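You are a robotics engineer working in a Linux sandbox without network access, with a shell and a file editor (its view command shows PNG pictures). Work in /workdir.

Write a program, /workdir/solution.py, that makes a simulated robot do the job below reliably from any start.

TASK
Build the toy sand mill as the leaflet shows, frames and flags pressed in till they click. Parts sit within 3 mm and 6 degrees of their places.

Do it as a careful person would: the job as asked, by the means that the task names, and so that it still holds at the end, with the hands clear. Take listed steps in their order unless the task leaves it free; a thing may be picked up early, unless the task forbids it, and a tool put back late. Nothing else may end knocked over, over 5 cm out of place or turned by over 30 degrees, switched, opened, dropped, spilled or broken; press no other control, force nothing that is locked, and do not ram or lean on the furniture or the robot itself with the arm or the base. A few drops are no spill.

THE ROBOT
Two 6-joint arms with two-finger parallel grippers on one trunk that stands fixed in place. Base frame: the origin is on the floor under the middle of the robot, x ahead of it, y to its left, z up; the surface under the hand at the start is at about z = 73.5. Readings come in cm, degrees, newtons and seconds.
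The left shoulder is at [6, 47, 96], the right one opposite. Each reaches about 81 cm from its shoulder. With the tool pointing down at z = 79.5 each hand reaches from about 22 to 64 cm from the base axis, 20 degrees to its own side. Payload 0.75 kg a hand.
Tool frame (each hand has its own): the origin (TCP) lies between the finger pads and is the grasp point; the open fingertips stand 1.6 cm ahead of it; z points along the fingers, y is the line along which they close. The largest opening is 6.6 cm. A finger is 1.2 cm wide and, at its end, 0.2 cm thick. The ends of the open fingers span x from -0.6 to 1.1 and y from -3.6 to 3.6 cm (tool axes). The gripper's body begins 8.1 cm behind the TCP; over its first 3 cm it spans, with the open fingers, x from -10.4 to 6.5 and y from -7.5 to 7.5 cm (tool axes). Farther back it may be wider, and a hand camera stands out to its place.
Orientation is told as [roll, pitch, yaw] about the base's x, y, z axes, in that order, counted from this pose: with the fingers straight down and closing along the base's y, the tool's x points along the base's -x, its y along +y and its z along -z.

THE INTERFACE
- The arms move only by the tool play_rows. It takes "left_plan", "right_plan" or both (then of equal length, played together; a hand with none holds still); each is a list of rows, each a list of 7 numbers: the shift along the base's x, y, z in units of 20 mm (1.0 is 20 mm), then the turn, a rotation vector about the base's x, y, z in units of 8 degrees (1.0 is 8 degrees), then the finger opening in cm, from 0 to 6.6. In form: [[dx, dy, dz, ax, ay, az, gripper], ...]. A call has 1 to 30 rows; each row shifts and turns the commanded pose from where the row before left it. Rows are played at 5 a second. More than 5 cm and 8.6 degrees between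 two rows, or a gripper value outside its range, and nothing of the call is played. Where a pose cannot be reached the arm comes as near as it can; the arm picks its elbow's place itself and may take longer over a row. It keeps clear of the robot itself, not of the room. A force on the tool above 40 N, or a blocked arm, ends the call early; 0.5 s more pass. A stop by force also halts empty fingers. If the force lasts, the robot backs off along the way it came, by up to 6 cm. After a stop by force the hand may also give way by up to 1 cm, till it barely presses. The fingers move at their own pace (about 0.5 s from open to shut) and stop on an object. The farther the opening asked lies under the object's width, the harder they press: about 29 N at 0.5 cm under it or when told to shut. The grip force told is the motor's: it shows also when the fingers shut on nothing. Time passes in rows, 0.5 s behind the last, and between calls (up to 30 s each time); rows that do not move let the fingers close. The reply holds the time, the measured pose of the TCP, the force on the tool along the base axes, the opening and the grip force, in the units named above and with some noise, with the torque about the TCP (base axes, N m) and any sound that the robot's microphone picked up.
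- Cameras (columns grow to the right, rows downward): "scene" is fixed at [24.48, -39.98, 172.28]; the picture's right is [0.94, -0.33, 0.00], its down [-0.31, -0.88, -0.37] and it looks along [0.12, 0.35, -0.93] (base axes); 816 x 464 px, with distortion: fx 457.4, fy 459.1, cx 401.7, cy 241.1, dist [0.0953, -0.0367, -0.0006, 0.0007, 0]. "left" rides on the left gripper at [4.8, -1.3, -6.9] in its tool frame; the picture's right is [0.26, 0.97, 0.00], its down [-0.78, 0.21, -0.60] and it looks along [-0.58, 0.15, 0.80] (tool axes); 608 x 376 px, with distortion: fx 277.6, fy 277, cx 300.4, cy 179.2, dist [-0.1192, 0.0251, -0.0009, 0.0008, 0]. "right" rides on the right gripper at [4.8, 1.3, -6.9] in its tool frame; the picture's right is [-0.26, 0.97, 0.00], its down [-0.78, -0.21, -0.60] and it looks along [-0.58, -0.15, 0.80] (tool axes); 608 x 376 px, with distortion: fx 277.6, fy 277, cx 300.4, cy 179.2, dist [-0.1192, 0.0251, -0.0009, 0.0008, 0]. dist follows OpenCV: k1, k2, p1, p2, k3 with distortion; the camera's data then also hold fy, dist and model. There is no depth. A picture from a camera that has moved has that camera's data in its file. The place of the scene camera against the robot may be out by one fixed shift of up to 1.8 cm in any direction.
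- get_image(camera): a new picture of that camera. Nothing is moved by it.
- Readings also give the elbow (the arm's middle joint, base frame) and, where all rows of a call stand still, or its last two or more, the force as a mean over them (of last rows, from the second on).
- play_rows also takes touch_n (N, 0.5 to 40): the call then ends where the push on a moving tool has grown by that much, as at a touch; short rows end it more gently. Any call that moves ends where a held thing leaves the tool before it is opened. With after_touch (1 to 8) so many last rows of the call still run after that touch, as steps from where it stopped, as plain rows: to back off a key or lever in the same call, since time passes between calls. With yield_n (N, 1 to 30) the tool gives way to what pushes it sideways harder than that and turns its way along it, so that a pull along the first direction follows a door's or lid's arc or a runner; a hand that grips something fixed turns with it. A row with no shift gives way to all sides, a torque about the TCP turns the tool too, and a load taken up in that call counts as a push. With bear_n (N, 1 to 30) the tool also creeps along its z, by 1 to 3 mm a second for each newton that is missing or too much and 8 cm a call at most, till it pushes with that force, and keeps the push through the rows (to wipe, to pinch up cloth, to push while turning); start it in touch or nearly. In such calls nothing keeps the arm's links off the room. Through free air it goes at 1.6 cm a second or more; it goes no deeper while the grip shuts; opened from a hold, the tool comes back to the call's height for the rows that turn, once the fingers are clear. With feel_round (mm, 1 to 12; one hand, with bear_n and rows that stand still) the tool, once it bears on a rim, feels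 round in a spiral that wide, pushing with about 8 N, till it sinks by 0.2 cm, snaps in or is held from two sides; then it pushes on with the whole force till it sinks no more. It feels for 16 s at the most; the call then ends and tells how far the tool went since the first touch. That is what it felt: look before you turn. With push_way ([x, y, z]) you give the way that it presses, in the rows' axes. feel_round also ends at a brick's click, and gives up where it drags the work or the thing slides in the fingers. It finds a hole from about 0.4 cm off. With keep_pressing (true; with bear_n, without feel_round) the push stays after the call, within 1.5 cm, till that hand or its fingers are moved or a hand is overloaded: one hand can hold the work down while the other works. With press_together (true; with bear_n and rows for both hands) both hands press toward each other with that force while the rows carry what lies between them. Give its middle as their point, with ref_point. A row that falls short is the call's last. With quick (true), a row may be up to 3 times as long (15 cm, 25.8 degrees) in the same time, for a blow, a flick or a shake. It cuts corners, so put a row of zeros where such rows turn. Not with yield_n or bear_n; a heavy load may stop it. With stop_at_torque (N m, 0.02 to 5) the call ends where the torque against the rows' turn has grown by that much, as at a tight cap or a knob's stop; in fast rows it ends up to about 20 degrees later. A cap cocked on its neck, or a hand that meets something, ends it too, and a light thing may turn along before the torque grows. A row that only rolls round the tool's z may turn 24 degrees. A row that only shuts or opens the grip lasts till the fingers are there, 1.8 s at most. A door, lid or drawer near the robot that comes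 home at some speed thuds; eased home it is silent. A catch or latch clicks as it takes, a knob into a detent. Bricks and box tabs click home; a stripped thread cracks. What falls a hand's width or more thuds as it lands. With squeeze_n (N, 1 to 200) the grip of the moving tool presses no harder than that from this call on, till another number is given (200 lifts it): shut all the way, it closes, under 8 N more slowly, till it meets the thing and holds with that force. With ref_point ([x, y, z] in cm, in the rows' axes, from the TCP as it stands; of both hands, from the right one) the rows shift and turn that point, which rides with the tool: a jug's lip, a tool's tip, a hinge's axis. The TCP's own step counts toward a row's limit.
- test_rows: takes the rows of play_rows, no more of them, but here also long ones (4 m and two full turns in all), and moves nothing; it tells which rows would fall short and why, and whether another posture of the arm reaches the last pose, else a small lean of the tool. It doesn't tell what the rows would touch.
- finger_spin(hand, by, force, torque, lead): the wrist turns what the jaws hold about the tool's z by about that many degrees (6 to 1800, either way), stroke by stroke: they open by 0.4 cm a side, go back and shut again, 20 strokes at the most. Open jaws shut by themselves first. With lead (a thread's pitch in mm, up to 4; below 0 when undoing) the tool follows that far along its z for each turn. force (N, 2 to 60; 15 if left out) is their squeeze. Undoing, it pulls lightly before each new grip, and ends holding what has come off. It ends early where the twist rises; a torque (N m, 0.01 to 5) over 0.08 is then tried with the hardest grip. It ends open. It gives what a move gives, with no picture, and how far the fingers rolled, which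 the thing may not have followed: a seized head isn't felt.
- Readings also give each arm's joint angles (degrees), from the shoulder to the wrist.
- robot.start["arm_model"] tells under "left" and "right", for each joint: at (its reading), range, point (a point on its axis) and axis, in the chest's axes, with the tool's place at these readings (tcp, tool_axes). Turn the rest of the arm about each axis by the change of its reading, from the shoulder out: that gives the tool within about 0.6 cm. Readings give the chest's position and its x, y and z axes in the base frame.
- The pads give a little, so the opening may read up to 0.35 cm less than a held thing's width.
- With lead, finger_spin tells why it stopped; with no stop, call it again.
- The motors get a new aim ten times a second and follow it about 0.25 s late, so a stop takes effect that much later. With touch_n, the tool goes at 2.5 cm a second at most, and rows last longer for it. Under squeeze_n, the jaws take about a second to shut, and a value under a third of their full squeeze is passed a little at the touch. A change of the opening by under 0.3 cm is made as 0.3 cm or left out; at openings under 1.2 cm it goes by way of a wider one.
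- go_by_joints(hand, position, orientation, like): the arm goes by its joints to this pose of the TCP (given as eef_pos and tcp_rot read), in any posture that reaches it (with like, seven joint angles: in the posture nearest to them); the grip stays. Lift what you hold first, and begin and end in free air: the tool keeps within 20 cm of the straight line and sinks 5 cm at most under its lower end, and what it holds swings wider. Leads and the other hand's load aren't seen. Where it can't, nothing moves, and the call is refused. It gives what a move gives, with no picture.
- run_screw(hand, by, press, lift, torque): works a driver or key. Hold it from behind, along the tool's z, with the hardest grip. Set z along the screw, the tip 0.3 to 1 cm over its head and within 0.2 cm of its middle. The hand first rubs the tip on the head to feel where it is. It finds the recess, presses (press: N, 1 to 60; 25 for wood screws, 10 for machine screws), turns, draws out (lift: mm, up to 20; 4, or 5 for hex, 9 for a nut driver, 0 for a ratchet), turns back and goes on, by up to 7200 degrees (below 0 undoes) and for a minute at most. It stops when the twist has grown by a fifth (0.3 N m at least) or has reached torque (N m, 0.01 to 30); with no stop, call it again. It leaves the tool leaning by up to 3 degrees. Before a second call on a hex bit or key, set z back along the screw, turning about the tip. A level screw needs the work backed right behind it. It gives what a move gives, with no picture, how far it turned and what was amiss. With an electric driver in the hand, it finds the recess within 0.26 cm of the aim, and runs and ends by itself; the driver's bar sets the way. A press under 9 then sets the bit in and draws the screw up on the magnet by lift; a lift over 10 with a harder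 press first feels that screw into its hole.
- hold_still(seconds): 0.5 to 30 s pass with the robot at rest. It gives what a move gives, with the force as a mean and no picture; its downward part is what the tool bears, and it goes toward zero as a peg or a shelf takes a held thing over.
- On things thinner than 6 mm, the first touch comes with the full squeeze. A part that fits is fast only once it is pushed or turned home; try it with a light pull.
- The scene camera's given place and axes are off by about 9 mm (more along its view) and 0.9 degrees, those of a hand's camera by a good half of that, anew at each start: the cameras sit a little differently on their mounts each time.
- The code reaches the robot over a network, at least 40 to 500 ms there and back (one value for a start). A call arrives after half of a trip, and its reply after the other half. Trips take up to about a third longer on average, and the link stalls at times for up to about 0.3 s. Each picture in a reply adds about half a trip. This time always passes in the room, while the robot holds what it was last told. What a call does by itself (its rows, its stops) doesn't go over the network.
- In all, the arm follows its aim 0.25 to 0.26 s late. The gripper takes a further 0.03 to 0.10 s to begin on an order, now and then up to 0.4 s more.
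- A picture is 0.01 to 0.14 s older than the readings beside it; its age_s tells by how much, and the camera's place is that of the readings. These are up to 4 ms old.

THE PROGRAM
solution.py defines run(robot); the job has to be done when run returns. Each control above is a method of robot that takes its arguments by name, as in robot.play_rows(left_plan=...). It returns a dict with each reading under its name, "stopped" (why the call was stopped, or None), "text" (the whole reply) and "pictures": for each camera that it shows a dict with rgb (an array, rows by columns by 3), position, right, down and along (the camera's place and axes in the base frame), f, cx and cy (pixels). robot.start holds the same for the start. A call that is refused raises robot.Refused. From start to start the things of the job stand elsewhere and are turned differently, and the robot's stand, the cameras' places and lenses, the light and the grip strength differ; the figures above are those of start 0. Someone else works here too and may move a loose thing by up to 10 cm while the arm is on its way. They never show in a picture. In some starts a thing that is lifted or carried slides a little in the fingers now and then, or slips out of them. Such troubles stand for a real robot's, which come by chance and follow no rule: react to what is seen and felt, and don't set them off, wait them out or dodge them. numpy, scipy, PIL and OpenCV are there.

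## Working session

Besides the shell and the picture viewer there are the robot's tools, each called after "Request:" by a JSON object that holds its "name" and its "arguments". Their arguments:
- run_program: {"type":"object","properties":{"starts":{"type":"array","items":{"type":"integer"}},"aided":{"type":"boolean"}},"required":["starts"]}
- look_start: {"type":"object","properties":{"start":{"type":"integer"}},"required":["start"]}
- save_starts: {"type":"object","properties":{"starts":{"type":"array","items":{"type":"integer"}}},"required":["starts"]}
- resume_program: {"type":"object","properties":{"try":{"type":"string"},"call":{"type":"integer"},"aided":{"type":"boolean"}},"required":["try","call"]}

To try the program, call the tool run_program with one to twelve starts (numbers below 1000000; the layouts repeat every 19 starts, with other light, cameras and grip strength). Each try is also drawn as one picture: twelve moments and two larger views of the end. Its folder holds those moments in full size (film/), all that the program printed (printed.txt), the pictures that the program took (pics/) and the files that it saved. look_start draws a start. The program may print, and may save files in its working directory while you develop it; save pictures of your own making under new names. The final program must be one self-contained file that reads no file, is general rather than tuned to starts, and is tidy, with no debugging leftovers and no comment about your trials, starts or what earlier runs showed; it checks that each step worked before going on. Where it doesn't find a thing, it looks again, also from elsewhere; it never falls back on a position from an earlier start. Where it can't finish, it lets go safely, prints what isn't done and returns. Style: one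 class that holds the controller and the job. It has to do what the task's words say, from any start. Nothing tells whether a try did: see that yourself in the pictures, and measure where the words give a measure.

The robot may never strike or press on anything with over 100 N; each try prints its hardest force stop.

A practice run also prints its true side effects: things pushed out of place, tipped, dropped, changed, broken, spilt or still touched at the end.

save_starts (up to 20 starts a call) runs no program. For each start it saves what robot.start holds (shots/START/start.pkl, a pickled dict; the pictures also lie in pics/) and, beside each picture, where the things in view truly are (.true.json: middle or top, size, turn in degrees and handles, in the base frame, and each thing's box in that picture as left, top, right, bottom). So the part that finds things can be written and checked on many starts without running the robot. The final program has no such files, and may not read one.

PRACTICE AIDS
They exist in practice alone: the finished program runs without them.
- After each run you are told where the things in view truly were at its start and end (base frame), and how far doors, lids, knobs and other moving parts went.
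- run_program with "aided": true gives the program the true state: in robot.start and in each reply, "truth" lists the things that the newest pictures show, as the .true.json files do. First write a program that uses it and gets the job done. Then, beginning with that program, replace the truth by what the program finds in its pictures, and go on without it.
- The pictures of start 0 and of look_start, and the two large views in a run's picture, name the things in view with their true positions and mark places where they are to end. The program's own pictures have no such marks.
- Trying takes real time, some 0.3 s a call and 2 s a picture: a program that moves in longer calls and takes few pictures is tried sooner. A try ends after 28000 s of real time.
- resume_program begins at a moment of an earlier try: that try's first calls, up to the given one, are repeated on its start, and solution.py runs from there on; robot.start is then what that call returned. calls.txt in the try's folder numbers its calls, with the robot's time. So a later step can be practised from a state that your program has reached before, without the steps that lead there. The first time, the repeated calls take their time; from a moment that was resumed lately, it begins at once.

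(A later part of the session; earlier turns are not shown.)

```bash
cd /workdir && sed -n 420,716p src/g_robot.py
```

```text
        merit = room - 0.4 * np.maximum(np.abs(norm((spots - shoulder)[:, :2], axis=1) - 40) - 6, 0)
        merit -= 0.04 * norm(spots - middle_of(part), axis=1)
        for _ in range(2):
            spot = spots[merit.argmax()]
            merit[norm(spots - spot, axis=1) < 8] = -np.inf
            yield np.r_[spot[:2], self.floor(spot[None])]

    def stopovers(self, part):
        """Batches of places where a part can be put down to be taken anew: in its stands, then on free spots."""
        its_kind, tree = part.kind, self.obstacles(part)
        board, stands, yaws = {"flag": (1, FLAG_STANDS, range(0, 360, 45)), "funnel": (1, [FUNNEL_STAND], [0]),
                               "frame": (0, FRAME_STANDS, [90])}.get(its_kind.name.split()[-1], (0, (), ()))
        board = self.boards[board]
        yield [self.site(pose(stand, turn(yaw * Z)), board) for stand in stands for yaw in yaws
               if tree.query(apply(board.pose, stand + 1.5 * Z))[0] > 1.3]
        places = [place for rest, place in resting_poses(its_kind, 45) if rest or not stands]
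        for spot in self.free_spots(part):
            yield [self.site(moved(place, spot - np.r_[apply(place, its_kind.mesh.middle)[:2], TABLE]))
                   for place in places]

    def plan(self, part, goal):
        """The next move of a part toward a site: the arm, the grip, the tool pose and where it goes first."""
        here = self.holds(part, place_of(part), dict.fromkeys(SIDE, [2.5 * Z]), SLACK)
        ends = [SimpleNamespace(site=goal, holds=self.site_holds(part, goal), cost=0.0)]

        def cheapest(start):
            return min(((self.link(start, end.holds)[0] + end.cost, k) for k, end in enumerate(ends)))

        for batch in self.stopovers(part) if here and part is not self.basin else ():
            if cheapest(here)[0] < 14 + 10 * (len(ends) > 1):
                break
            stops = [SimpleNamespace(site=site, holds=self.site_holds(part, site), cost=np.inf) for site in batch]
            ends += stops
            for stop in ends[1:] * 2:
                stop.cost = min(stop.cost, cheapest(stop.holds)[0] + 4)
        cost, best = cheapest(here)
        if cost == np.inf:
            self.lose(part, "cannot be taken to its place from where it seems to lie")
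        hand, number = key = self.link(here, ends[best].holds)[1]
        return self.arms[hand], part.kind.grips[number], here[key].tool, ends[best].site

    # ------------------------------------------------------------------------------- picking

    def spot(self, part, view):
        """Finds a loose part in a close view, where it was or nearby."""
        others, middle = self.others(part), middle_of(part)
        shift, _ = best_shift(view, visible_edges(view, [part]), 16)
        shift = view.pose[:3, :2] @ (shift / view.focal * apply(inv(view.pose), middle)[2])
        finds = [thing(part.kind, moved(part.pose, shift)) for _ in range(2)]
        for find, reaches in zip(finds, ((10, 6, 4, 3, 2), (4, 4, 3, 2))):
            refine(find, [view], others, reaches)
        best = max(finds, key=likelihood)
        rival = search([view], part.kind, others, middle[:2] + [[-12], [12]])
        if rival and likelihood(rival) > 1.25 * likelihood(best):
            best = rival
        if best.merit < 0.28:
            self.lose(part, "is not where it was")
        part.pose = nearest_twin(part.kind, best.pose, part.pose)

    def come_near(self, part, goal):
        """Plans a move and looks at the part from close by, anew if that shows it elsewhere."""
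        for _ in range(3):
            arm, hold, tool, site = self.plan(part, goal)
            planned, middle, yaw = part.pose, middle_of(part), heading(tool[:, 1]) - 90
            yaw += np.copysign(30, wrap(heading(middle - SHOULDER[arm.hand]) - yaw))
            vantage, arm.opening = self.vantage(arm, middle, yaw, 19), WIDEST
            self.travel(arm, raised(arm.hand, tool, 10) if vantage is None else vantage)
            view = self.look(arm)
            self.spot(part, view)
            if (misfit(part.kind, part.pose, planned) < (2, 20)).all():
                arm.hold = hold
                return arm, tool, site, view
        return self.lose(part, "looks different each time")

    @staticmethod
    def grasp(part, hold, planned):
        """The tool pose for a grip that is most like the planned one, with the fingers side by side if they nearly are."""
        tool = nearest_twin(part.kind, part.pose, planned @ inv(hold.tool)) @ hold.tool
        tips, closing = tool @ pose(FINGERTIP * Z), tool[:3, 1]
        if abs(closing[2]) < 0.3:
            tips = moved(tips, vector=swing(closing, closing * (1, 1, 0)))
        return tips @ pose(-FINGERTIP * Z)

    def pick(self, part, goal):
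        """Takes a part up.  Returns the arm and the site that the grip was chosen for."""
        attach(part, None)
        arm, tool, site, view = self.come_near(part, goal)
        hold, tip = arm.hold, FINGERTIP * Z
        arm.opening = min(hold.width + 3, WIDEST)
        self.travel(arm, raised(arm.hand, self.grasp(part, hold, tool), 4.5))
        refine(part, [view, self.look(arm)], self.others(part))
        if part.last_merit < 0.25:
            self.lose(part, "is no longer where it was")
        tool, arm.opening = self.grasp(part, hold, tool), min(hold.width + SLACK, WIDEST)
        self.settle(arm, raised(arm.hand, tool, 3.6 if part.kind.name.endswith("frame") else 2.2), tip, 0.25)
        for height in (1.3, 0.6, 0, 0):
            error = self.nudge(arm, moved(tool, height * Z), tip)
            if error[2] < -0.7:
                self.lose(part, "is in the way of the fingers")
            if not height and norm(error[:3]) < 0.13:
                break
        self.set_fingers(arm, hold.width + 0.3)
        arm.opening = 0.0
        self.play(arm, [self.command_for(arm, arm.q)] * 3)
        if not self.holding(arm):
            self.lose(part, "was not caught by the fingers")
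        out = part.pose[:3, 2] if part.pose[2, 2] > 0.98 and part.kind.axis is not X else Z
        part.origin = self.site(part.pose)
        attach(part, arm)
        self.lift(arm, (part.kind.entry + 1.5) * out)
        if not self.holding(arm):
            self.lose(part, "slipped out of the fingers")
        loosen(part, (0.4, 0.15, 0.4), 8)
        fit([self.look(arm)], [part], (16, 10, 6, 4, 3, 2))
        return arm, site

    @staticmethod
    def holding(arm):
        return arm.opening == 0 and abs(arm.width - arm.hold.width) < 0.42

    # ------------------------------------------------------------------------------- placing

    def post_helper(self, worker, point, tools):
        """Takes the other hand to where it sees the work from the side.  Returns it, or None if there is no such pose."""
        helper, tree, options = self.arms[OTHER[worker.hand]], self.obstacles(), []
        joints = [worker.q] + [inverse(worker.hand, tool) for tool in tools]
        busy = np.vstack([arm_balls(worker.hand, q, worker.width) for q in joints if q is not None])
        own = heading(point - (tools[0] @ worker.mount)[:3, 3])
        for yaw, tilt, distance in product(range(0, 360, 15), (20, 30, 40), (21, 25, 29, 34)):
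            tool = self.aimed(helper, point, yaw, tilt, distance)
            q = posture(helper.hand, tool)
            if q is not None:
                cost = strain(q) + 2 * np.cos(np.radians(yaw - own)) ** 2 + distance / 5 - tilt / 20
                options.append((cost + norm(q - helper.q) / 150, q, tool))
        helper.opening = WIDEST
        for _, q, tool in sorted(options, key=lambda option: option[0]):
            balls = arm_balls(helper.hand, q, WIDEST)
            if gap_between(balls, busy) > HANDS_APART and self.room(balls, tree) > 2 and self.route(helper, tool)[1]:
                self.travel(helper, tool)
                return helper
        return None

    def sight(self, arm, helper, part, base):
        """Fits a part, and the base with all that is in it, to a view from each hand."""
        views = [self.look(each) for each in (helper, arm) if each]
        if helper:
            loosen(views[0], 0.3, 0.7)
        group = [each for each in self.group(base) if each is not part]
        level = pose((*base.pose[:2, 3], TABLE), turn(heading(base.pose[:, 0]) * Z))
        for each in group:
            if each.seat is not None:
                loosen(each, (0.08, 0.08, 0.04), 0.7, nearest_twin(each.kind, each.seat, each.pose))
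        loosen(base, (0.5, 0.5, 0.25), (0.6, 0.6, 4), level)
        loosen(part, 0.3, 5)
        fit(views, group + [part], (12, 7, 4, 3, 2, 1.5), 3.0)
        if views[-1].score < 0.3 and base is self.basin:
            self.lose(base, "is not where it was")

    def place(self, arm, part, site):
        """Sets the held part into a site, presses it home, lets go and looks whether it sits."""
        its_kind, base, way = part.kind, site.base, self.way_in(part, site, arm.hand)
        grip_now = SimpleNamespace(tool=inv(part.pose), width=arm.hold.width, cost=0.0)
        found = self.holds(part, self.site_pose(site), {arm.hand: way[:-1]}, LEAST_SLACK, [grip_now], -0.7)
        if not found:
            raise RuntimeError(f"the {its_kind.name} sits in the fingers so that it cannot be put in")
        wanted = found[arm.hand, 0].tool @ part.pose

        def tool_at(shift):
            return moved(nearest_twin(its_kind, self.site_pose(site), wanted), shift) @ inv(part.pose)

        self.travel(arm, tool_at(way[0]))
        helper = base and self.post_helper(arm, self.site_pose(site)[:3, 3], [tool_at(0 * Z), tool_at(way[1])])
        for aside in 0.18 * np.array([0 * Z, 0 * Z, X, -X, Y, -Y]):
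            for shift in way[1:]:
                if base:
                    self.sight(arm, helper, part, base)
                self.settle(arm, tool_at(shift + aside), apply(part.pose, its_kind.foot), 0.3, 1 + 2 * (norm(shift[:2]) > 1))
            if self.insert(arm, part, tool_at(aside), its_kind.clicks and base is self.basin) or not base:
                break
            self.lift(arm, (tool_at(way[-1])[2, 3] - arm.pose[2, 3]) * Z)
            self.nudge(arm, tool_at(way[1]), 0 * Z)
        else:
            raise RuntimeError(f"the {its_kind.name} does not go in")
        self.let_go(arm, part, base)
        if base:
            if self.clicked:
                part.pose = nearest_twin(its_kind, site.pose, part.pose)
            self.sight(arm, helper, part, base)
            shift, rotation = misfit(its_kind, place_of(part), self.site_pose(site))
            if base is self.basin and not self.clicked and (shift > 0.3 or rotation > 5):
                raise RuntimeError(f"the {its_kind.name} sits {10 * shift:.0f} mm and {rotation:.0f} degrees off")

    def insert(self, arm, part, home, click):
        """Lowers the held part till the tool is home, and presses: lightly, or till it clicks.  Says whether it went in."""
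        foot, top = apply(part.pose, part.kind.foot), part.kind.entry + 0.3
        self.settle(arm, moved(home, top * Z), foot, 0.09)
        self.clicked = False
        for level in np.linspace(top, 0, int(top / 0.5) + 2)[1:]:
            height = -self.nudge(arm, moved(home, level * Z), foot)[2]
            if height > 0.42:
                return False
        q, point = inverse(arm.hand, moved(arm.pose, -max(height, 0) * Z)), apply(arm.pose, foot)
        for force in (4, 8, 12, 16) if click else (2,):
            if not self.clicked:
                self.push(arm, q, point, -force * Z)
        went_in = self.clicked if click else (apply(arm.pose, foot) - apply(home, foot))[2] < 0.35
        self.push(arm, arm.q, point, 0 * Z)
        return went_in

    def let_go(self, arm, part, base):
        """Opens the fingers as far as there is room, and draws them back from the part."""
        tree = self.obstacles()
        width = min(arm.hold.width + SLACK, WIDEST)
        tight = self.room(arm_balls(arm.hand, arm.q, width), tree) < 0.1
        attach(part, base)
        self.set_fingers(arm, arm.hold.width + LEAST_SLACK if tight else width)
        self.draw_back(arm)

    def draw_back(self, arm):
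        """Takes the open fingers off the work, the way that has the most room."""
        tree = self.obstacles()

        def room_along(way):
            joints = [inverse(arm.hand, moved(arm.pose, way * distance)) for distance in (1, 2, 3, 4.5)]
            return sum(-9 if q is None else min(self.room(arm_balls(arm.hand, q, arm.width), tree), 0.5) for q in joints)

        self.lift(arm, 4.5 * max((-arm.pose[:3, 2], Z, unit(Z - arm.pose[:3, 2])), key=room_along))

    # ------------------------------------------------------------------------------- the job

    def free_hands(self):
        """After a mishap: a part that is still held goes back where it came from, and shut fingers open."""
        for arm in self.arms.values():
            part = self.load_of(arm)
            if part and self.holding(arm):
                self.place(arm, part, part.origin)
            elif part or arm.opening == 0:
                if part:
                    attach(part, None)
                    part.lost = True
                self.set_fingers(arm, max(arm.width, arm.hold.width) + SLACK)
                self.draw_back(arm)

    def bring(self, part, goal):
        """Gets a part into a site, by way of stopovers if it has to, and anew after a mishap."""
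        for _ in range(5):
            try:
                self.free_hands()
                for each in (self.basin, part):
                    if each.lost:
                        self.find_again(each)
                arm, site = self.pick(part, goal)
                self.place(arm, part, site)
                if site is goal:
                    return
            except RuntimeError as mishap:
                self.report(mishap)
        raise RuntimeError(f"the {part.kind.name} did not get to its place")

    @staticmethod
    def report(text):
        print(text)

    def set_basin(self):
        """Step 1: stands the basin between the boards, where both hands reach it."""
        left, right = (apply(board.pose, (-BOARD_HALF[0], side * BOARD_HALF[1], 0))
                       for board, side in zip(self.boards, (-1, 1)))
        x, y = max(left[0] + 5, right[0] + 5, 35), np.clip(MIDDLE, right[1] + 11, left[1] - 10.5)
        self.bring(self.basin, self.site(pose((x, y, TABLE), turn(-45 * Z))))

    def steps(self):
        """The leaflet's further steps, as a kind, a place in the basin and what it sits on."""
        away = np.sign(self.basin.pose[:3, 0] @ (self.basin.pose[:3, 3] - SHOULDER["left"]))
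        for name, height, support in LEAFLET:
            first = SPAN * (1 if name == "flag" else away)
            for x in (first, -first) if KINDS[name].clicks else (0,):
                yield KINDS[name], pose((x, 0, height)), support

    def do_step(self, its_kind, seat, support):
        if not any(each.kind is its_kind and each.seat is None for each in self.things):
            self.things.append(self.find(its_kind))
        part = next(each for each in self.things if each.kind is its_kind and each.seat is None)
        supports = [each for each in self.things if each.kind.name == support and each.seat is not None]
        self.bring(part, self.site(seat, self.basin, supports))
        part.seat, part.pose = seat, nearest_twin(its_kind, part.pose, seat)

    def build(self):
        self.survey()
        self.set_basin()
        for step in self.steps():
            self.do_step(*step)
        for arm in self.arms.values():
            self.park(arm)


def run(robot):
    MillBuilder(robot).build()
```

```bash
cd /workdir && cat src/a_geom.py src/b_kin.py src/cc_hand.py src/d_parts.py
```

```text
"""Builds the toy sand mill with two arms, guided by the hand cameras.

Every part has a small mesh.  The meshes are fitted to the edges in the pictures, which tells
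where a part lies against the fingers and where a held part hangs against the mill.
Lengths are in cm, angles in degrees, poses are 4 x 4 matrices.
"""
from contextlib import suppress
from copy import copy
from functools import lru_cache
from itertools import product
from types import SimpleNamespace

import cv2
import numpy as np
from scipy.optimize import least_squares
from scipy.spatial import cKDTree
from scipy.spatial.distance import cdist
from scipy.spatial.transform import Rotation

# ------------------------------------------------------------------------------------- poses

X, Y, Z = np.eye(3)
norm = np.linalg.norm


def unit(v):
    return v / np.maximum(norm(v, axis=-1, keepdims=True), 1e-12)


def turn(vector):
    """Rotation matrix of a rotation vector."""
    return cv2.Rodrigues(np.radians(np.asarray(vector, float)))[0]


def turn_of(matrix):
    """Rotation vector of a rotation matrix or of a pose."""
    return Rotation.from_matrix(matrix[:3, :3]).as_rotvec(degrees=True)


def pose(position=(0, 0, 0), rotation=np.eye(3)):
    result = np.eye(4)
    result[:3, :3], result[:3, 3] = rotation, position
    return result


def inv(p):
    return pose(-p[:3, :3].T @ p[:3, 3], p[:3, :3].T)


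def apply(p, points):
    return np.asarray(points, float) @ p[:3, :3].T + p[:3, 3]


def moved(p, shift=(0, 0, 0), vector=(0, 0, 0)):
    """The pose shifted, and turned about its own origin, both in the outer axes."""
    return pose(p[:3, 3] + shift, turn(vector) @ p[:3, :3])


def offset(start, end):
    """Shift and rotation vector that `moved` needs to take one pose to another."""
    return np.r_[end[:3, 3] - start[:3, 3], turn_of(end[:3, :3] @ start[:3, :3].T)]


def angle(a, b):
    return np.degrees(np.arccos(np.clip(unit(a) @ unit(b), -1, 1)))


def swing(a, b):
    """Rotation vector of the least turn that takes direction a to direction b."""
    return unit(np.cross(a, b)) * angle(a, b)


def heading(v):
    return np.degrees(np.arctan2(v[1], v[0]))


def wrap(degrees):
    return (degrees + 180) % 360 - 180


# -------------------------------------------------------------------------------------- arms

SIDE = {"left": -1, "right": 1}
OTHER = {"left": "right", "right": "left"}
SHOULDER = {hand: np.array([6.0, -47.0 * side, 96.0]) for hand, side in SIDE.items()}
UPPER_ARM, FOREARM, HAND = np.array([5.955, 0.0, 30.0]), 30.0, 19.975
JOINT_LOW = np.array([-168.0, -55.0, 24.0, -168.0, 12.0, -168.0])
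JOINT_HIGH = np.array([168.0, 66.0, 165.0, 168.0, 120.0, 168.0])
DOWN = np.diag([-1.0, 1.0, -1.0])


def chain(hand, q):
    """Tool pose at these joint angles, with a point on each joint's axis and the axes."""
    point, rotation = SHOULDER[hand], np.eye(3)
    points, axes = [], []
    roll = SIDE[hand] * Z
    links = (0 * Z, UPPER_ARM, FOREARM * Z, 0 * Z, 0 * Z, HAND * Z)
    for value, axis, link in zip(q, (roll, Y, Y, roll, Y, roll), links):
        points.append(point)
        axes.append(rotation @ axis)
        rotation = rotation @ turn(axis * value)
        point = point + rotation @ link
    return pose(point, rotation), np.array(points), np.array(axes)


def forward(hand, q):
    return chain(hand, q)[0]


def jacobian(hand, q, point):
    """Shift of a point that rides with the tool, and the tool's turn, per degree of each joint."""
    _, points, axes = chain(hand, q)
    return np.vstack([np.radians(np.cross(axes, point - points)).T, axes.T])


def inverse(hand, tool):
    """Joint angles for a tool pose, elbow up and wrist bent down; None if it is too far off."""
    wrist = tool[:3, 3] - HAND * tool[:3, 2] - SHOULDER[hand]
    span, upper = norm(wrist), norm(UPPER_ARM)
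    if not 10 < span < upper + FOREARM:
        return None
    crank = angle(UPPER_ARM, Z)
    lift = np.degrees(np.arccos((upper ** 2 + span ** 2 - FOREARM ** 2) / (2 * upper * span)))
    bend = np.degrees(np.arccos((span ** 2 - upper ** 2 - FOREARM ** 2) / (2 * upper * FOREARM)))
    waist, shoulder, elbow = heading(wrist), angle(wrist, Z) - lift - crank, bend + crank
    rest = (turn(Z * waist) @ turn(Y * (shoulder + elbow))).T @ tool[:3, :3]
    side = SIDE[hand]
    return np.array([side * waist, shoulder, elbow, side * heading(rest[:, 2]), angle(rest[:, 2], Z),
                     side * heading([-rest[2, 0], rest[2, 1]])])


def attitude(yaw, tilt=0.0):
    """The tool pointing down, then leaning so that its fingers point to the heading `yaw`."""
    return turn(Z * yaw) @ turn(-Y * tilt) @ DOWN


def posture(hand, tool):
    """Joint angles for a tool pose if the arm can take it with some room to spare, else None."""
    q = inverse(hand, tool)
    off_the_body = norm(tool[:2, 3] - HAND * tool[:2, 2]) > 20
    return q if q is not None and off_the_body and (JOINT_LOW < q).all() and (q < JOINT_HIGH).all() else None


def strain(q):
    """How awkward a posture is: a stretched elbow, a straight wrist, much roll."""
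    if q is None:
        return np.inf
    return (max(50 - q[2], 0) / 16) ** 2 + (max(35 - q[4], 0) / 18) ** 2 + (q[3] / 110) ** 2 + (q[5] / 140) ** 4


def raised(hand, tool, height):
    """The tool pose swung up about the shoulder by about that height, which keeps it in reach."""
    wrist = tool[:3, 3] - HAND * tool[:3, 2] - SHOULDER[hand]
    return moved(tool, turn(unit(np.cross(wrist, Z)) * np.degrees(height / norm(wrist))) @ wrist - wrist)


def lag(q, way):
    """How far the soft joints stay from their command, by weight and by friction, after a move of this way."""
    upper, lower = np.sin(np.radians([q[1] + angle(UPPER_ARM, Z), q[1] + q[2]]))
    sag = np.array([0, upper + 0.5 * lower, 0.5 * lower, 0, 0, 0])
    friction = np.array([0.15, 0.1 + 0.48 * (upper + lower), 0.45, 0.3, 0.2, 0.2])
    return sag - friction * np.tanh(way / 0.15)


def joint_path(hand, stops, step):
    """Joint angles through these stops, so close that the tool goes about `step` from one to the next."""
    path = []
    for a, b in zip(stops, stops[1:]):
        poses = [forward(hand, q) for q in np.linspace(a, b, 5)]
        shift, rotation = sum(norm(offset(*pair).reshape(2, 3), axis=1) for pair in zip(poses, poses[1:]))
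        path += list(np.linspace(a, b, int(max(shift / step, rotation / 7.5)) + 2)[1:])
    return path


# ------------------------------------------------------------------------------------- hands

FINGERTIP, WIDEST = 1.6, 6.6


def finger_ring(back, side, width):
    """Cross-section of a finger, this far back from its tip."""
    low, high = max(-0.17 - 0.353 * back, -2.1), min(0.83 + 0.196 * back, 2.0)
    inner, thickness = width / 2 + min(0.095 * back, 0.5), min(0.15 + 0.35 * back, 2.8)
    return rectangle((high - low) / 2, thickness / 2, FINGERTIP - back, (low + high) / 2, side * (inner + thickness / 2))


@lru_cache(maxsize=None)
def fingertips(width):
    return np.vstack([finger_ring(0, side, width) for side in (-1, 1)])


def finger_faces(width, backs):
    return [face for side in (-1, 1) for face in loft([finger_ring(back, side, width) for back in backs])]


@lru_cache(maxsize=None)
def hand_balls(hand, width):
    """Balls that fill the hand, in the tool's axes: rows of x, y, z, radius and the room it needs."""
    balls = [(5.4, 1.45 * SIDE[hand], -7.7, 1.5), (-4, 0, -13, 1.6), (0, 0, -13, 3.3), (0, 0, -17, 3.3)]
    balls += [(x, y, -9.3, 1.3) for x in (-1.8, 0, 1.8) for y in np.linspace(-6.3, 6.3, 7)]
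    balls += [(x, y, z, 1.6) for x, z in ((-9.2, -11.8), (-7, -13)) for y in (-1, 1)]
    for side in (-1, 1):
        for back in (0.08, 0.35, 0.7, 1.1, 1.6, 2.2, 2.9, 3.7, 4.7, 5.9, 7.2, 8.5):
            ring = finger_ring(back, side, width)
            low, high, middle = ring.min(0), ring.max(0), ring.mean(0)
            radius = (high[1] - low[1]) / 2
            balls += [(x, *middle[1:], radius) for x in np.linspace(low[0] + radius, high[0] - radius, 3)]
    balls = np.array(balls)
    return np.c_[balls, 0.2 + 0.05 * (FINGERTIP - balls[:, 2])]


def arm_balls(hand, q, width, load=None):
    """The same in the base frame, with the forearm and with points of a held part."""
    tool, joints, _ = chain(hand, q)
    balls = hand_balls(hand, round(width, 1))
    if load is not None:
        balls = np.vstack([balls, np.c_[load, np.full((len(load), 2), 0.2)]])
    forearm = np.c_[np.linspace(joints[3], joints[2], 6), np.full(6, 3.5), np.full(6, 1.2)]
    return np.vstack([np.c_[apply(tool, balls[:, :3]), balls[:, 3:]], forearm])


def gap_between(a, b):
    return (cdist(a[:, :3], b[:, :3]) - a[:, 3:4] - b[:, 3]).min()


# ------------------------------------------------------------------------------------- parts

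Z_TO_X = np.array([[0.0, 0, 1], [1, 0, 0], [0, 1, 0]])
SPAN = 4.2      # Distance of the frames and of the flags from the middle of the mill.
PEG = 1.76      # Distance of a frame's pegs from its middle.
TABLE = 73.5
BOARD, BOARD_HALF = 0.9, (14, 11.5)     # The two boards on which the parts are laid out.
# Holes on the boards in which parts can stand.
FRAME_STANDS = [(9, y, 2.1) for y in (-8.7, -2.9, 2.9, 8.7)]
FLAG_STANDS = (10, -SPAN, 2.1), (10, SPAN, 2.1)
FUNNEL_STAND = -8.5, -7, 2.3


def box(half_x, half_y, low, high, x=0.0, y=0.0, holes=()):
    return block(rectangle(half_x, half_y, low, x, y), rectangle(half_x, half_y, high, x, y), blind=holes)


def slot_hole(half_x, half_y, top, bottom, x=0.0, y=0.0):
    return [rectangle(half_x, half_y, z, x, y) for z in (top, bottom)]


def round_hole(radius, top, bottom, x=0.0, y=0.0, count=14):
    return [circle(radius, z, x, count) + y * Y for z in (top, bottom)]


def basin_faces():
    profile = (0.5, 0), (0.1, 0.25), (0, 1.3), (0.22, 1.3), (0.42, 0.65), (0.57, 0.46), (0.82, 0.4)
    faces = loft([rounded(8.5 - inset, 6 - inset, 2 - inset, z) for inset, z in profile])
    for x in (-SPAN, SPAN):
        faces += box(1.1, 2.59, 0.4, 1.6, x, holes=[slot_hole(0.53, 1.04, 1.6, 0.55, x)])
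    return faces + lathe([(2.19, 0.4), (2.19, 0.9), (2.1, 0.9), (2.1, 0.401)])


def frame_faces(height, slot):
    half = [(2.2, 0), (2.2, height), (0.78, height), (0.38, height - 0.6), (0.38, slot)]
    faces = placed(plate(np.array(half + [(-y, z) for y, z in half[::-1]]), 0.395), Z_TO_X)
    for y in (-PEG, PEG):
        faces += loft([rectangle(size, size, height + z, 0, y) for size, z in ((0.35, 0), (0.35, 0.7), (0.22, 0.9))])
    return faces + loft([rectangle(size, size + 0.5, z) for size, z in ((0.26, -0.9), (0.39, -0.73), (0.39, 0))])


def deck_faces(sockets):
    holes = [slot_hole(0.53, 0.53, 1.2, 0, x, y) for x in (-SPAN, SPAN) for y in (-PEG, PEG)]
    return block(rectangle(5.6, 2.6, 0), rectangle(5.6, 2.6, 1.2), holes + [round_hole(1.05, 1.2, 0, count=20)], sockets)


def wheel_faces(radius):
    faces = lathe([(0.3, -4.9), (0.3, -3.6), (0.65, -3.6), (0.65, 3.6), (0.3, 3.6), (0.3, 4.9)], 14)
    for z in (-1.3, 1.15):
        faces += lathe([(radius, z), (radius, z + 0.15)])
    return placed(faces, Z_TO_X)


def funnel_faces():
    return lathe([(0.76, -1.1), (0.85, -0.9), (0.85, 0), (1.4, 0), (1.4, 0.4), (0.87, 0.4), (2.9, 2.7), (2.9, 4.0),
                  (2.65, 4.0), (2.65, 2.8), (0.62, 0.5)])


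def sieve_faces():
    faces = lathe([(2.37, -0.8), (2.5, 0), (2.9, 0), (2.9, 0.3), (2.18, 0.3), (2.15, -0.7)])
    return faces + lathe([(0.6, -0.7), (0.6, 1.82), (0.52, 1.9)], 16)


def flag_faces():
    faces = lathe([(0.22, -0.9), (0.3, -0.75), (0.3, 0), (0.63, 0), (0.63, 0.4), (0.3, 0.4), (0.3, 7.6)], 14)
    return faces + placed(plate(np.array([(0.3, 5.45), (2.62, 6.4), (0.3, 7.35)]), 0.05), turn(90 * X))


def frame_board_faces():
    faces = box(*BOARD_HALF, 0, BOARD)
    for x, y, z in FRAME_STANDS:
        faces += box(2.5, 1.2, BOARD, z, x, y, [slot_hole(1.04, 0.53, z, 1.05, x, y)])
    return faces


def wheel_board_faces():
    x, y, z = FUNNEL_STAND
    faces = box(*BOARD_HALF, 0, BOARD) + box(2, 2, BOARD, z, x, y, [round_hole(1.05, z, 1, x, y)])
    faces += box(1.2, 6.5, BOARD, 2.1, 10, 0, [round_hole(0.44, z, 1, x, y) for x, y, z in FLAG_STANDS])
    for x, top in ((-9.5, 5.1), (0, 4.4)):
        for y in (4.8 - SPAN, 4.8 + SPAN):
            faces += box(1.2, 0.4, BOARD, top, x, y)
    return faces


def grip(point, yaw, tilt, depth, width, cost=0.0):
    """A way to hold a part: the pads close on `point`, which lies `depth` behind the fingertips.

    With no yaw they close along the part's y, and a tilt lowers the hand's camera.
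    """
    tool = pose(point, attitude(yaw, tilt)) @ pose((-0.3, 0, depth - FINGERTIP))
    return SimpleNamespace(tool=tool, width=width, cost=cost + min((tilt / 35) ** 2, 3))


def kind(name, colour, faces, grips=(), entry=0.9, foot=-0.9, axis=None, flips=True, rests=(), core=None, clicks=False):
    """What there is to know of one kind of part.

    entry: how far it sinks into its place.  foot: height of what enters first.
    axis: about which it is round.  flips: whether half a turn about its z leaves it the same.
    rests: rotation vectors of the ways it can lie other than upright.  core: a mesh that hides.
    """
    spins = [np.eye(3)] if axis is None else [turn(axis * spin) for spin in range(0, 360, 15)]
    twins = spins + [spin @ turn(180 * Z) for spin in spins if flips and axis is not Z]
    return SimpleNamespace(
        name=name, colour=colour, mesh=mesh(faces), cloud=cloud_of(faces), core=core and mesh(core), grips=grips,
        entry=entry, foot=foot * Z, axis=axis, flips=flips, twins=[pose(rotation=twin) for twin in twins],
        rests=[0 * Z, *rests], clicks=clicks)


def frame_kind(colour, height, slot):
    grips = [grip((height - 1.3) * Z, 0, tilt, 1.0, 4.4) for tilt in range(-45, 46, 5)]
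    grips += [grip((height - 2.0) * Z, 0, tilt, 0.1, 4.4) for tilt in (-60, -50, 50, 60)]
    return kind(colour + " frame", colour, frame_faces(height, slot), grips, rests=[90 * Y, 90 * X], clicks=True)


def deck_kind(colour, sockets):
    grips = [grip((x, 0, 0.75), 0, tilt, 0.45, 5.2, abs(x)) for tilt in range(-40, 41, 5) for x in (0, -1.5, 1.5)]
    return kind(colour + " deck", colour, deck_faces(sockets), grips, foot=0, rests=[180 * X, 90 * X])


def wheel_kind(colour, radius, entry):
    grips = [grip((radius / 2 + 0.5) * Z, 90, 0, radius / 2 - 0.55, 2.6)]
    core = placed(lathe([(radius - 0.1, -1.15), (radius - 0.1, 1.15)]), Z_TO_X)
    return kind(colour + " wheel", colour, wheel_faces(radius), grips, entry, 0, X, rests=[12 * radius * Y], core=core)


def flag_grips():
    """Grips on the pole: from all round for a flag that stands, and steeper ones for a flag that lies."""
    ways = [*product((2.2, 3.4), range(0, 360, 15), (35, 45, 55)),
            *product((1.6, 3.0, 4.4), (90, 270), (40, 50, 60, 75, 90, 105, 120))]
    return [grip(height * Z, yaw, sign * tilt, 0.25, 0.6, height / 3) for height, yaw, tilt in ways for sign in (-1, 1)]


TILTS = range(-40, 41, 10)
KINDS = {each.name: each for each in (
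    kind("frame board", "wood", frame_board_faces(), flips=False),
    kind("wheel board", "wood", wheel_board_faces(), flips=False),
    kind("basin", "blue", basin_faces(), entry=1.0, foot=0, grips=[
        grip((SPAN, 0, 1.2), yaw, tilt, 0.45, width, width / 10)
        for yaw, width in ((0, 5.2), (180, 5.2), (90, 2.2), (-90, 2.2)) for tilt in TILTS]),
    kind("cup", "pink", lathe([(1.78, 0), (2.1, 1.8), (1.86, 1.8), (1.62, 0.32)]), entry=0.5, foot=0, axis=Z,
         rests=[180 * X, 80 * X], grips=[grip(1.6 * Z, 0, tilt, 0.7, 4.2) for tilt in TILTS]),
    frame_kind("red", 8.0, 3.9),
    frame_kind("orange", 5.8, 2.5),
    deck_kind("green", [slot_hole(0.53, 1.04, 1.2, 0.2, x) for x in (-SPAN, SPAN)]),
    deck_kind("white", [round_hole(0.44, 1.2, 0.2, x) for x in (-SPAN, SPAN)]),
    wheel_kind("yellow", 3.0, 5.0),
    wheel_kind("purple", 2.3, 4.2),
    kind("funnel", "red", funnel_faces(), entry=1.1, foot=-1.1, axis=Z, rests=[60 * X, 90 * X, 180 * X],
         grips=[grip(3.35 * Z, 0, tilt, 0.7, 5.8) for tilt in range(-100, 101, 10)]),
    kind("sieve", "yellow", sieve_faces(), entry=0.8, foot=-0.8, axis=Z, rests=[145 * X],
         grips=[grip(1.3 * Z, 0, tilt, 0.6, 1.2) for tilt in TILTS]),
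    kind("flag", "green", flag_faces(), flag_grips(), flips=False, rests=[92 * X, -92 * X], clicks=True),
)}

# The leaflet's steps: each part, its height over the basin's bottom, and what it sits on.
# The basin's label is at its -y, and the pennants point to its +x.
LEAFLET = (("cup", 0.4, "basin"), ("red frame", 1.6, "basin"), ("yellow wheel", 5.8, "red frame"),
           ("green deck", 9.6, "red frame"), ("orange frame", 10.8, "green deck"), ("purple wheel", 13.6, "orange frame"),
           ("white deck", 16.6, "orange frame"), ("flag", 17.8, "white deck"), ("funnel", 17.8, "white deck"),
           ("sieve", 21.8, "funnel"))


def levelled(its_kind, place):
    """The pose of a round part, spun so that one of its cross axes is level."""
    if its_kind.axis is None:
        return place
    axis = place[:3, :3] @ its_kind.axis
    level = unit(np.cross(Z, axis) if abs(axis[2]) < 0.99 else np.cross(axis, X))
    columns = (np.cross(level, axis), level, axis) if its_kind.axis is Z else (axis, level, np.cross(axis, level))
    return pose(place[:3, 3], np.array(columns).T)


def nearest_twin(its_kind, place, wanted):
    """Of the poses that look the same as this one, that which is turned most like the wanted one."""
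    twin = max((place @ twin for twin in its_kind.twins), key=lambda each: np.trace(each[:3, :3].T @ wanted[:3, :3]))
    if its_kind.axis is None:
        return twin
    return pose(place[:3, 3], turn(swing(wanted[:3, :3] @ its_kind.axis, twin[:3, :3] @ its_kind.axis)) @ wanted[:3, :3])


def misfit(its_kind, place, wanted):
    """How far, in cm and degrees, the middle of a part is from where it is wanted."""
    twin, middle = nearest_twin(its_kind, place, wanted), pose(its_kind.mesh.middle)
    return norm(offset(twin @ middle, wanted @ middle).reshape(2, 3), axis=1)


def thing(its_kind, its_pose, base=None):
    """A part or a board.  If it rides on a base, the basin or a hand, its pose is in the base's axes."""
    return SimpleNamespace(kind=its_kind, pose=its_pose, base=base, seat=None, lost=False, stiffness=None, hand=None)


def carrier_of(part, view=None):
    """Pose of what the part rides on, now or at the time of a view."""
    if part.base is None:
        return np.eye(4)
    return view.tools[part.base.hand] if view and part.base.hand else part.base.pose


def place_of(part, view=None):
    return carrier_of(part, view) @ part.pose


def middle_of(part):
    return apply(place_of(part), part.kind.mesh.middle)


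def attach(part, base):
    place = place_of(part)
    part.base = base
    part.pose = inv(carrier_of(part)) @ place
```

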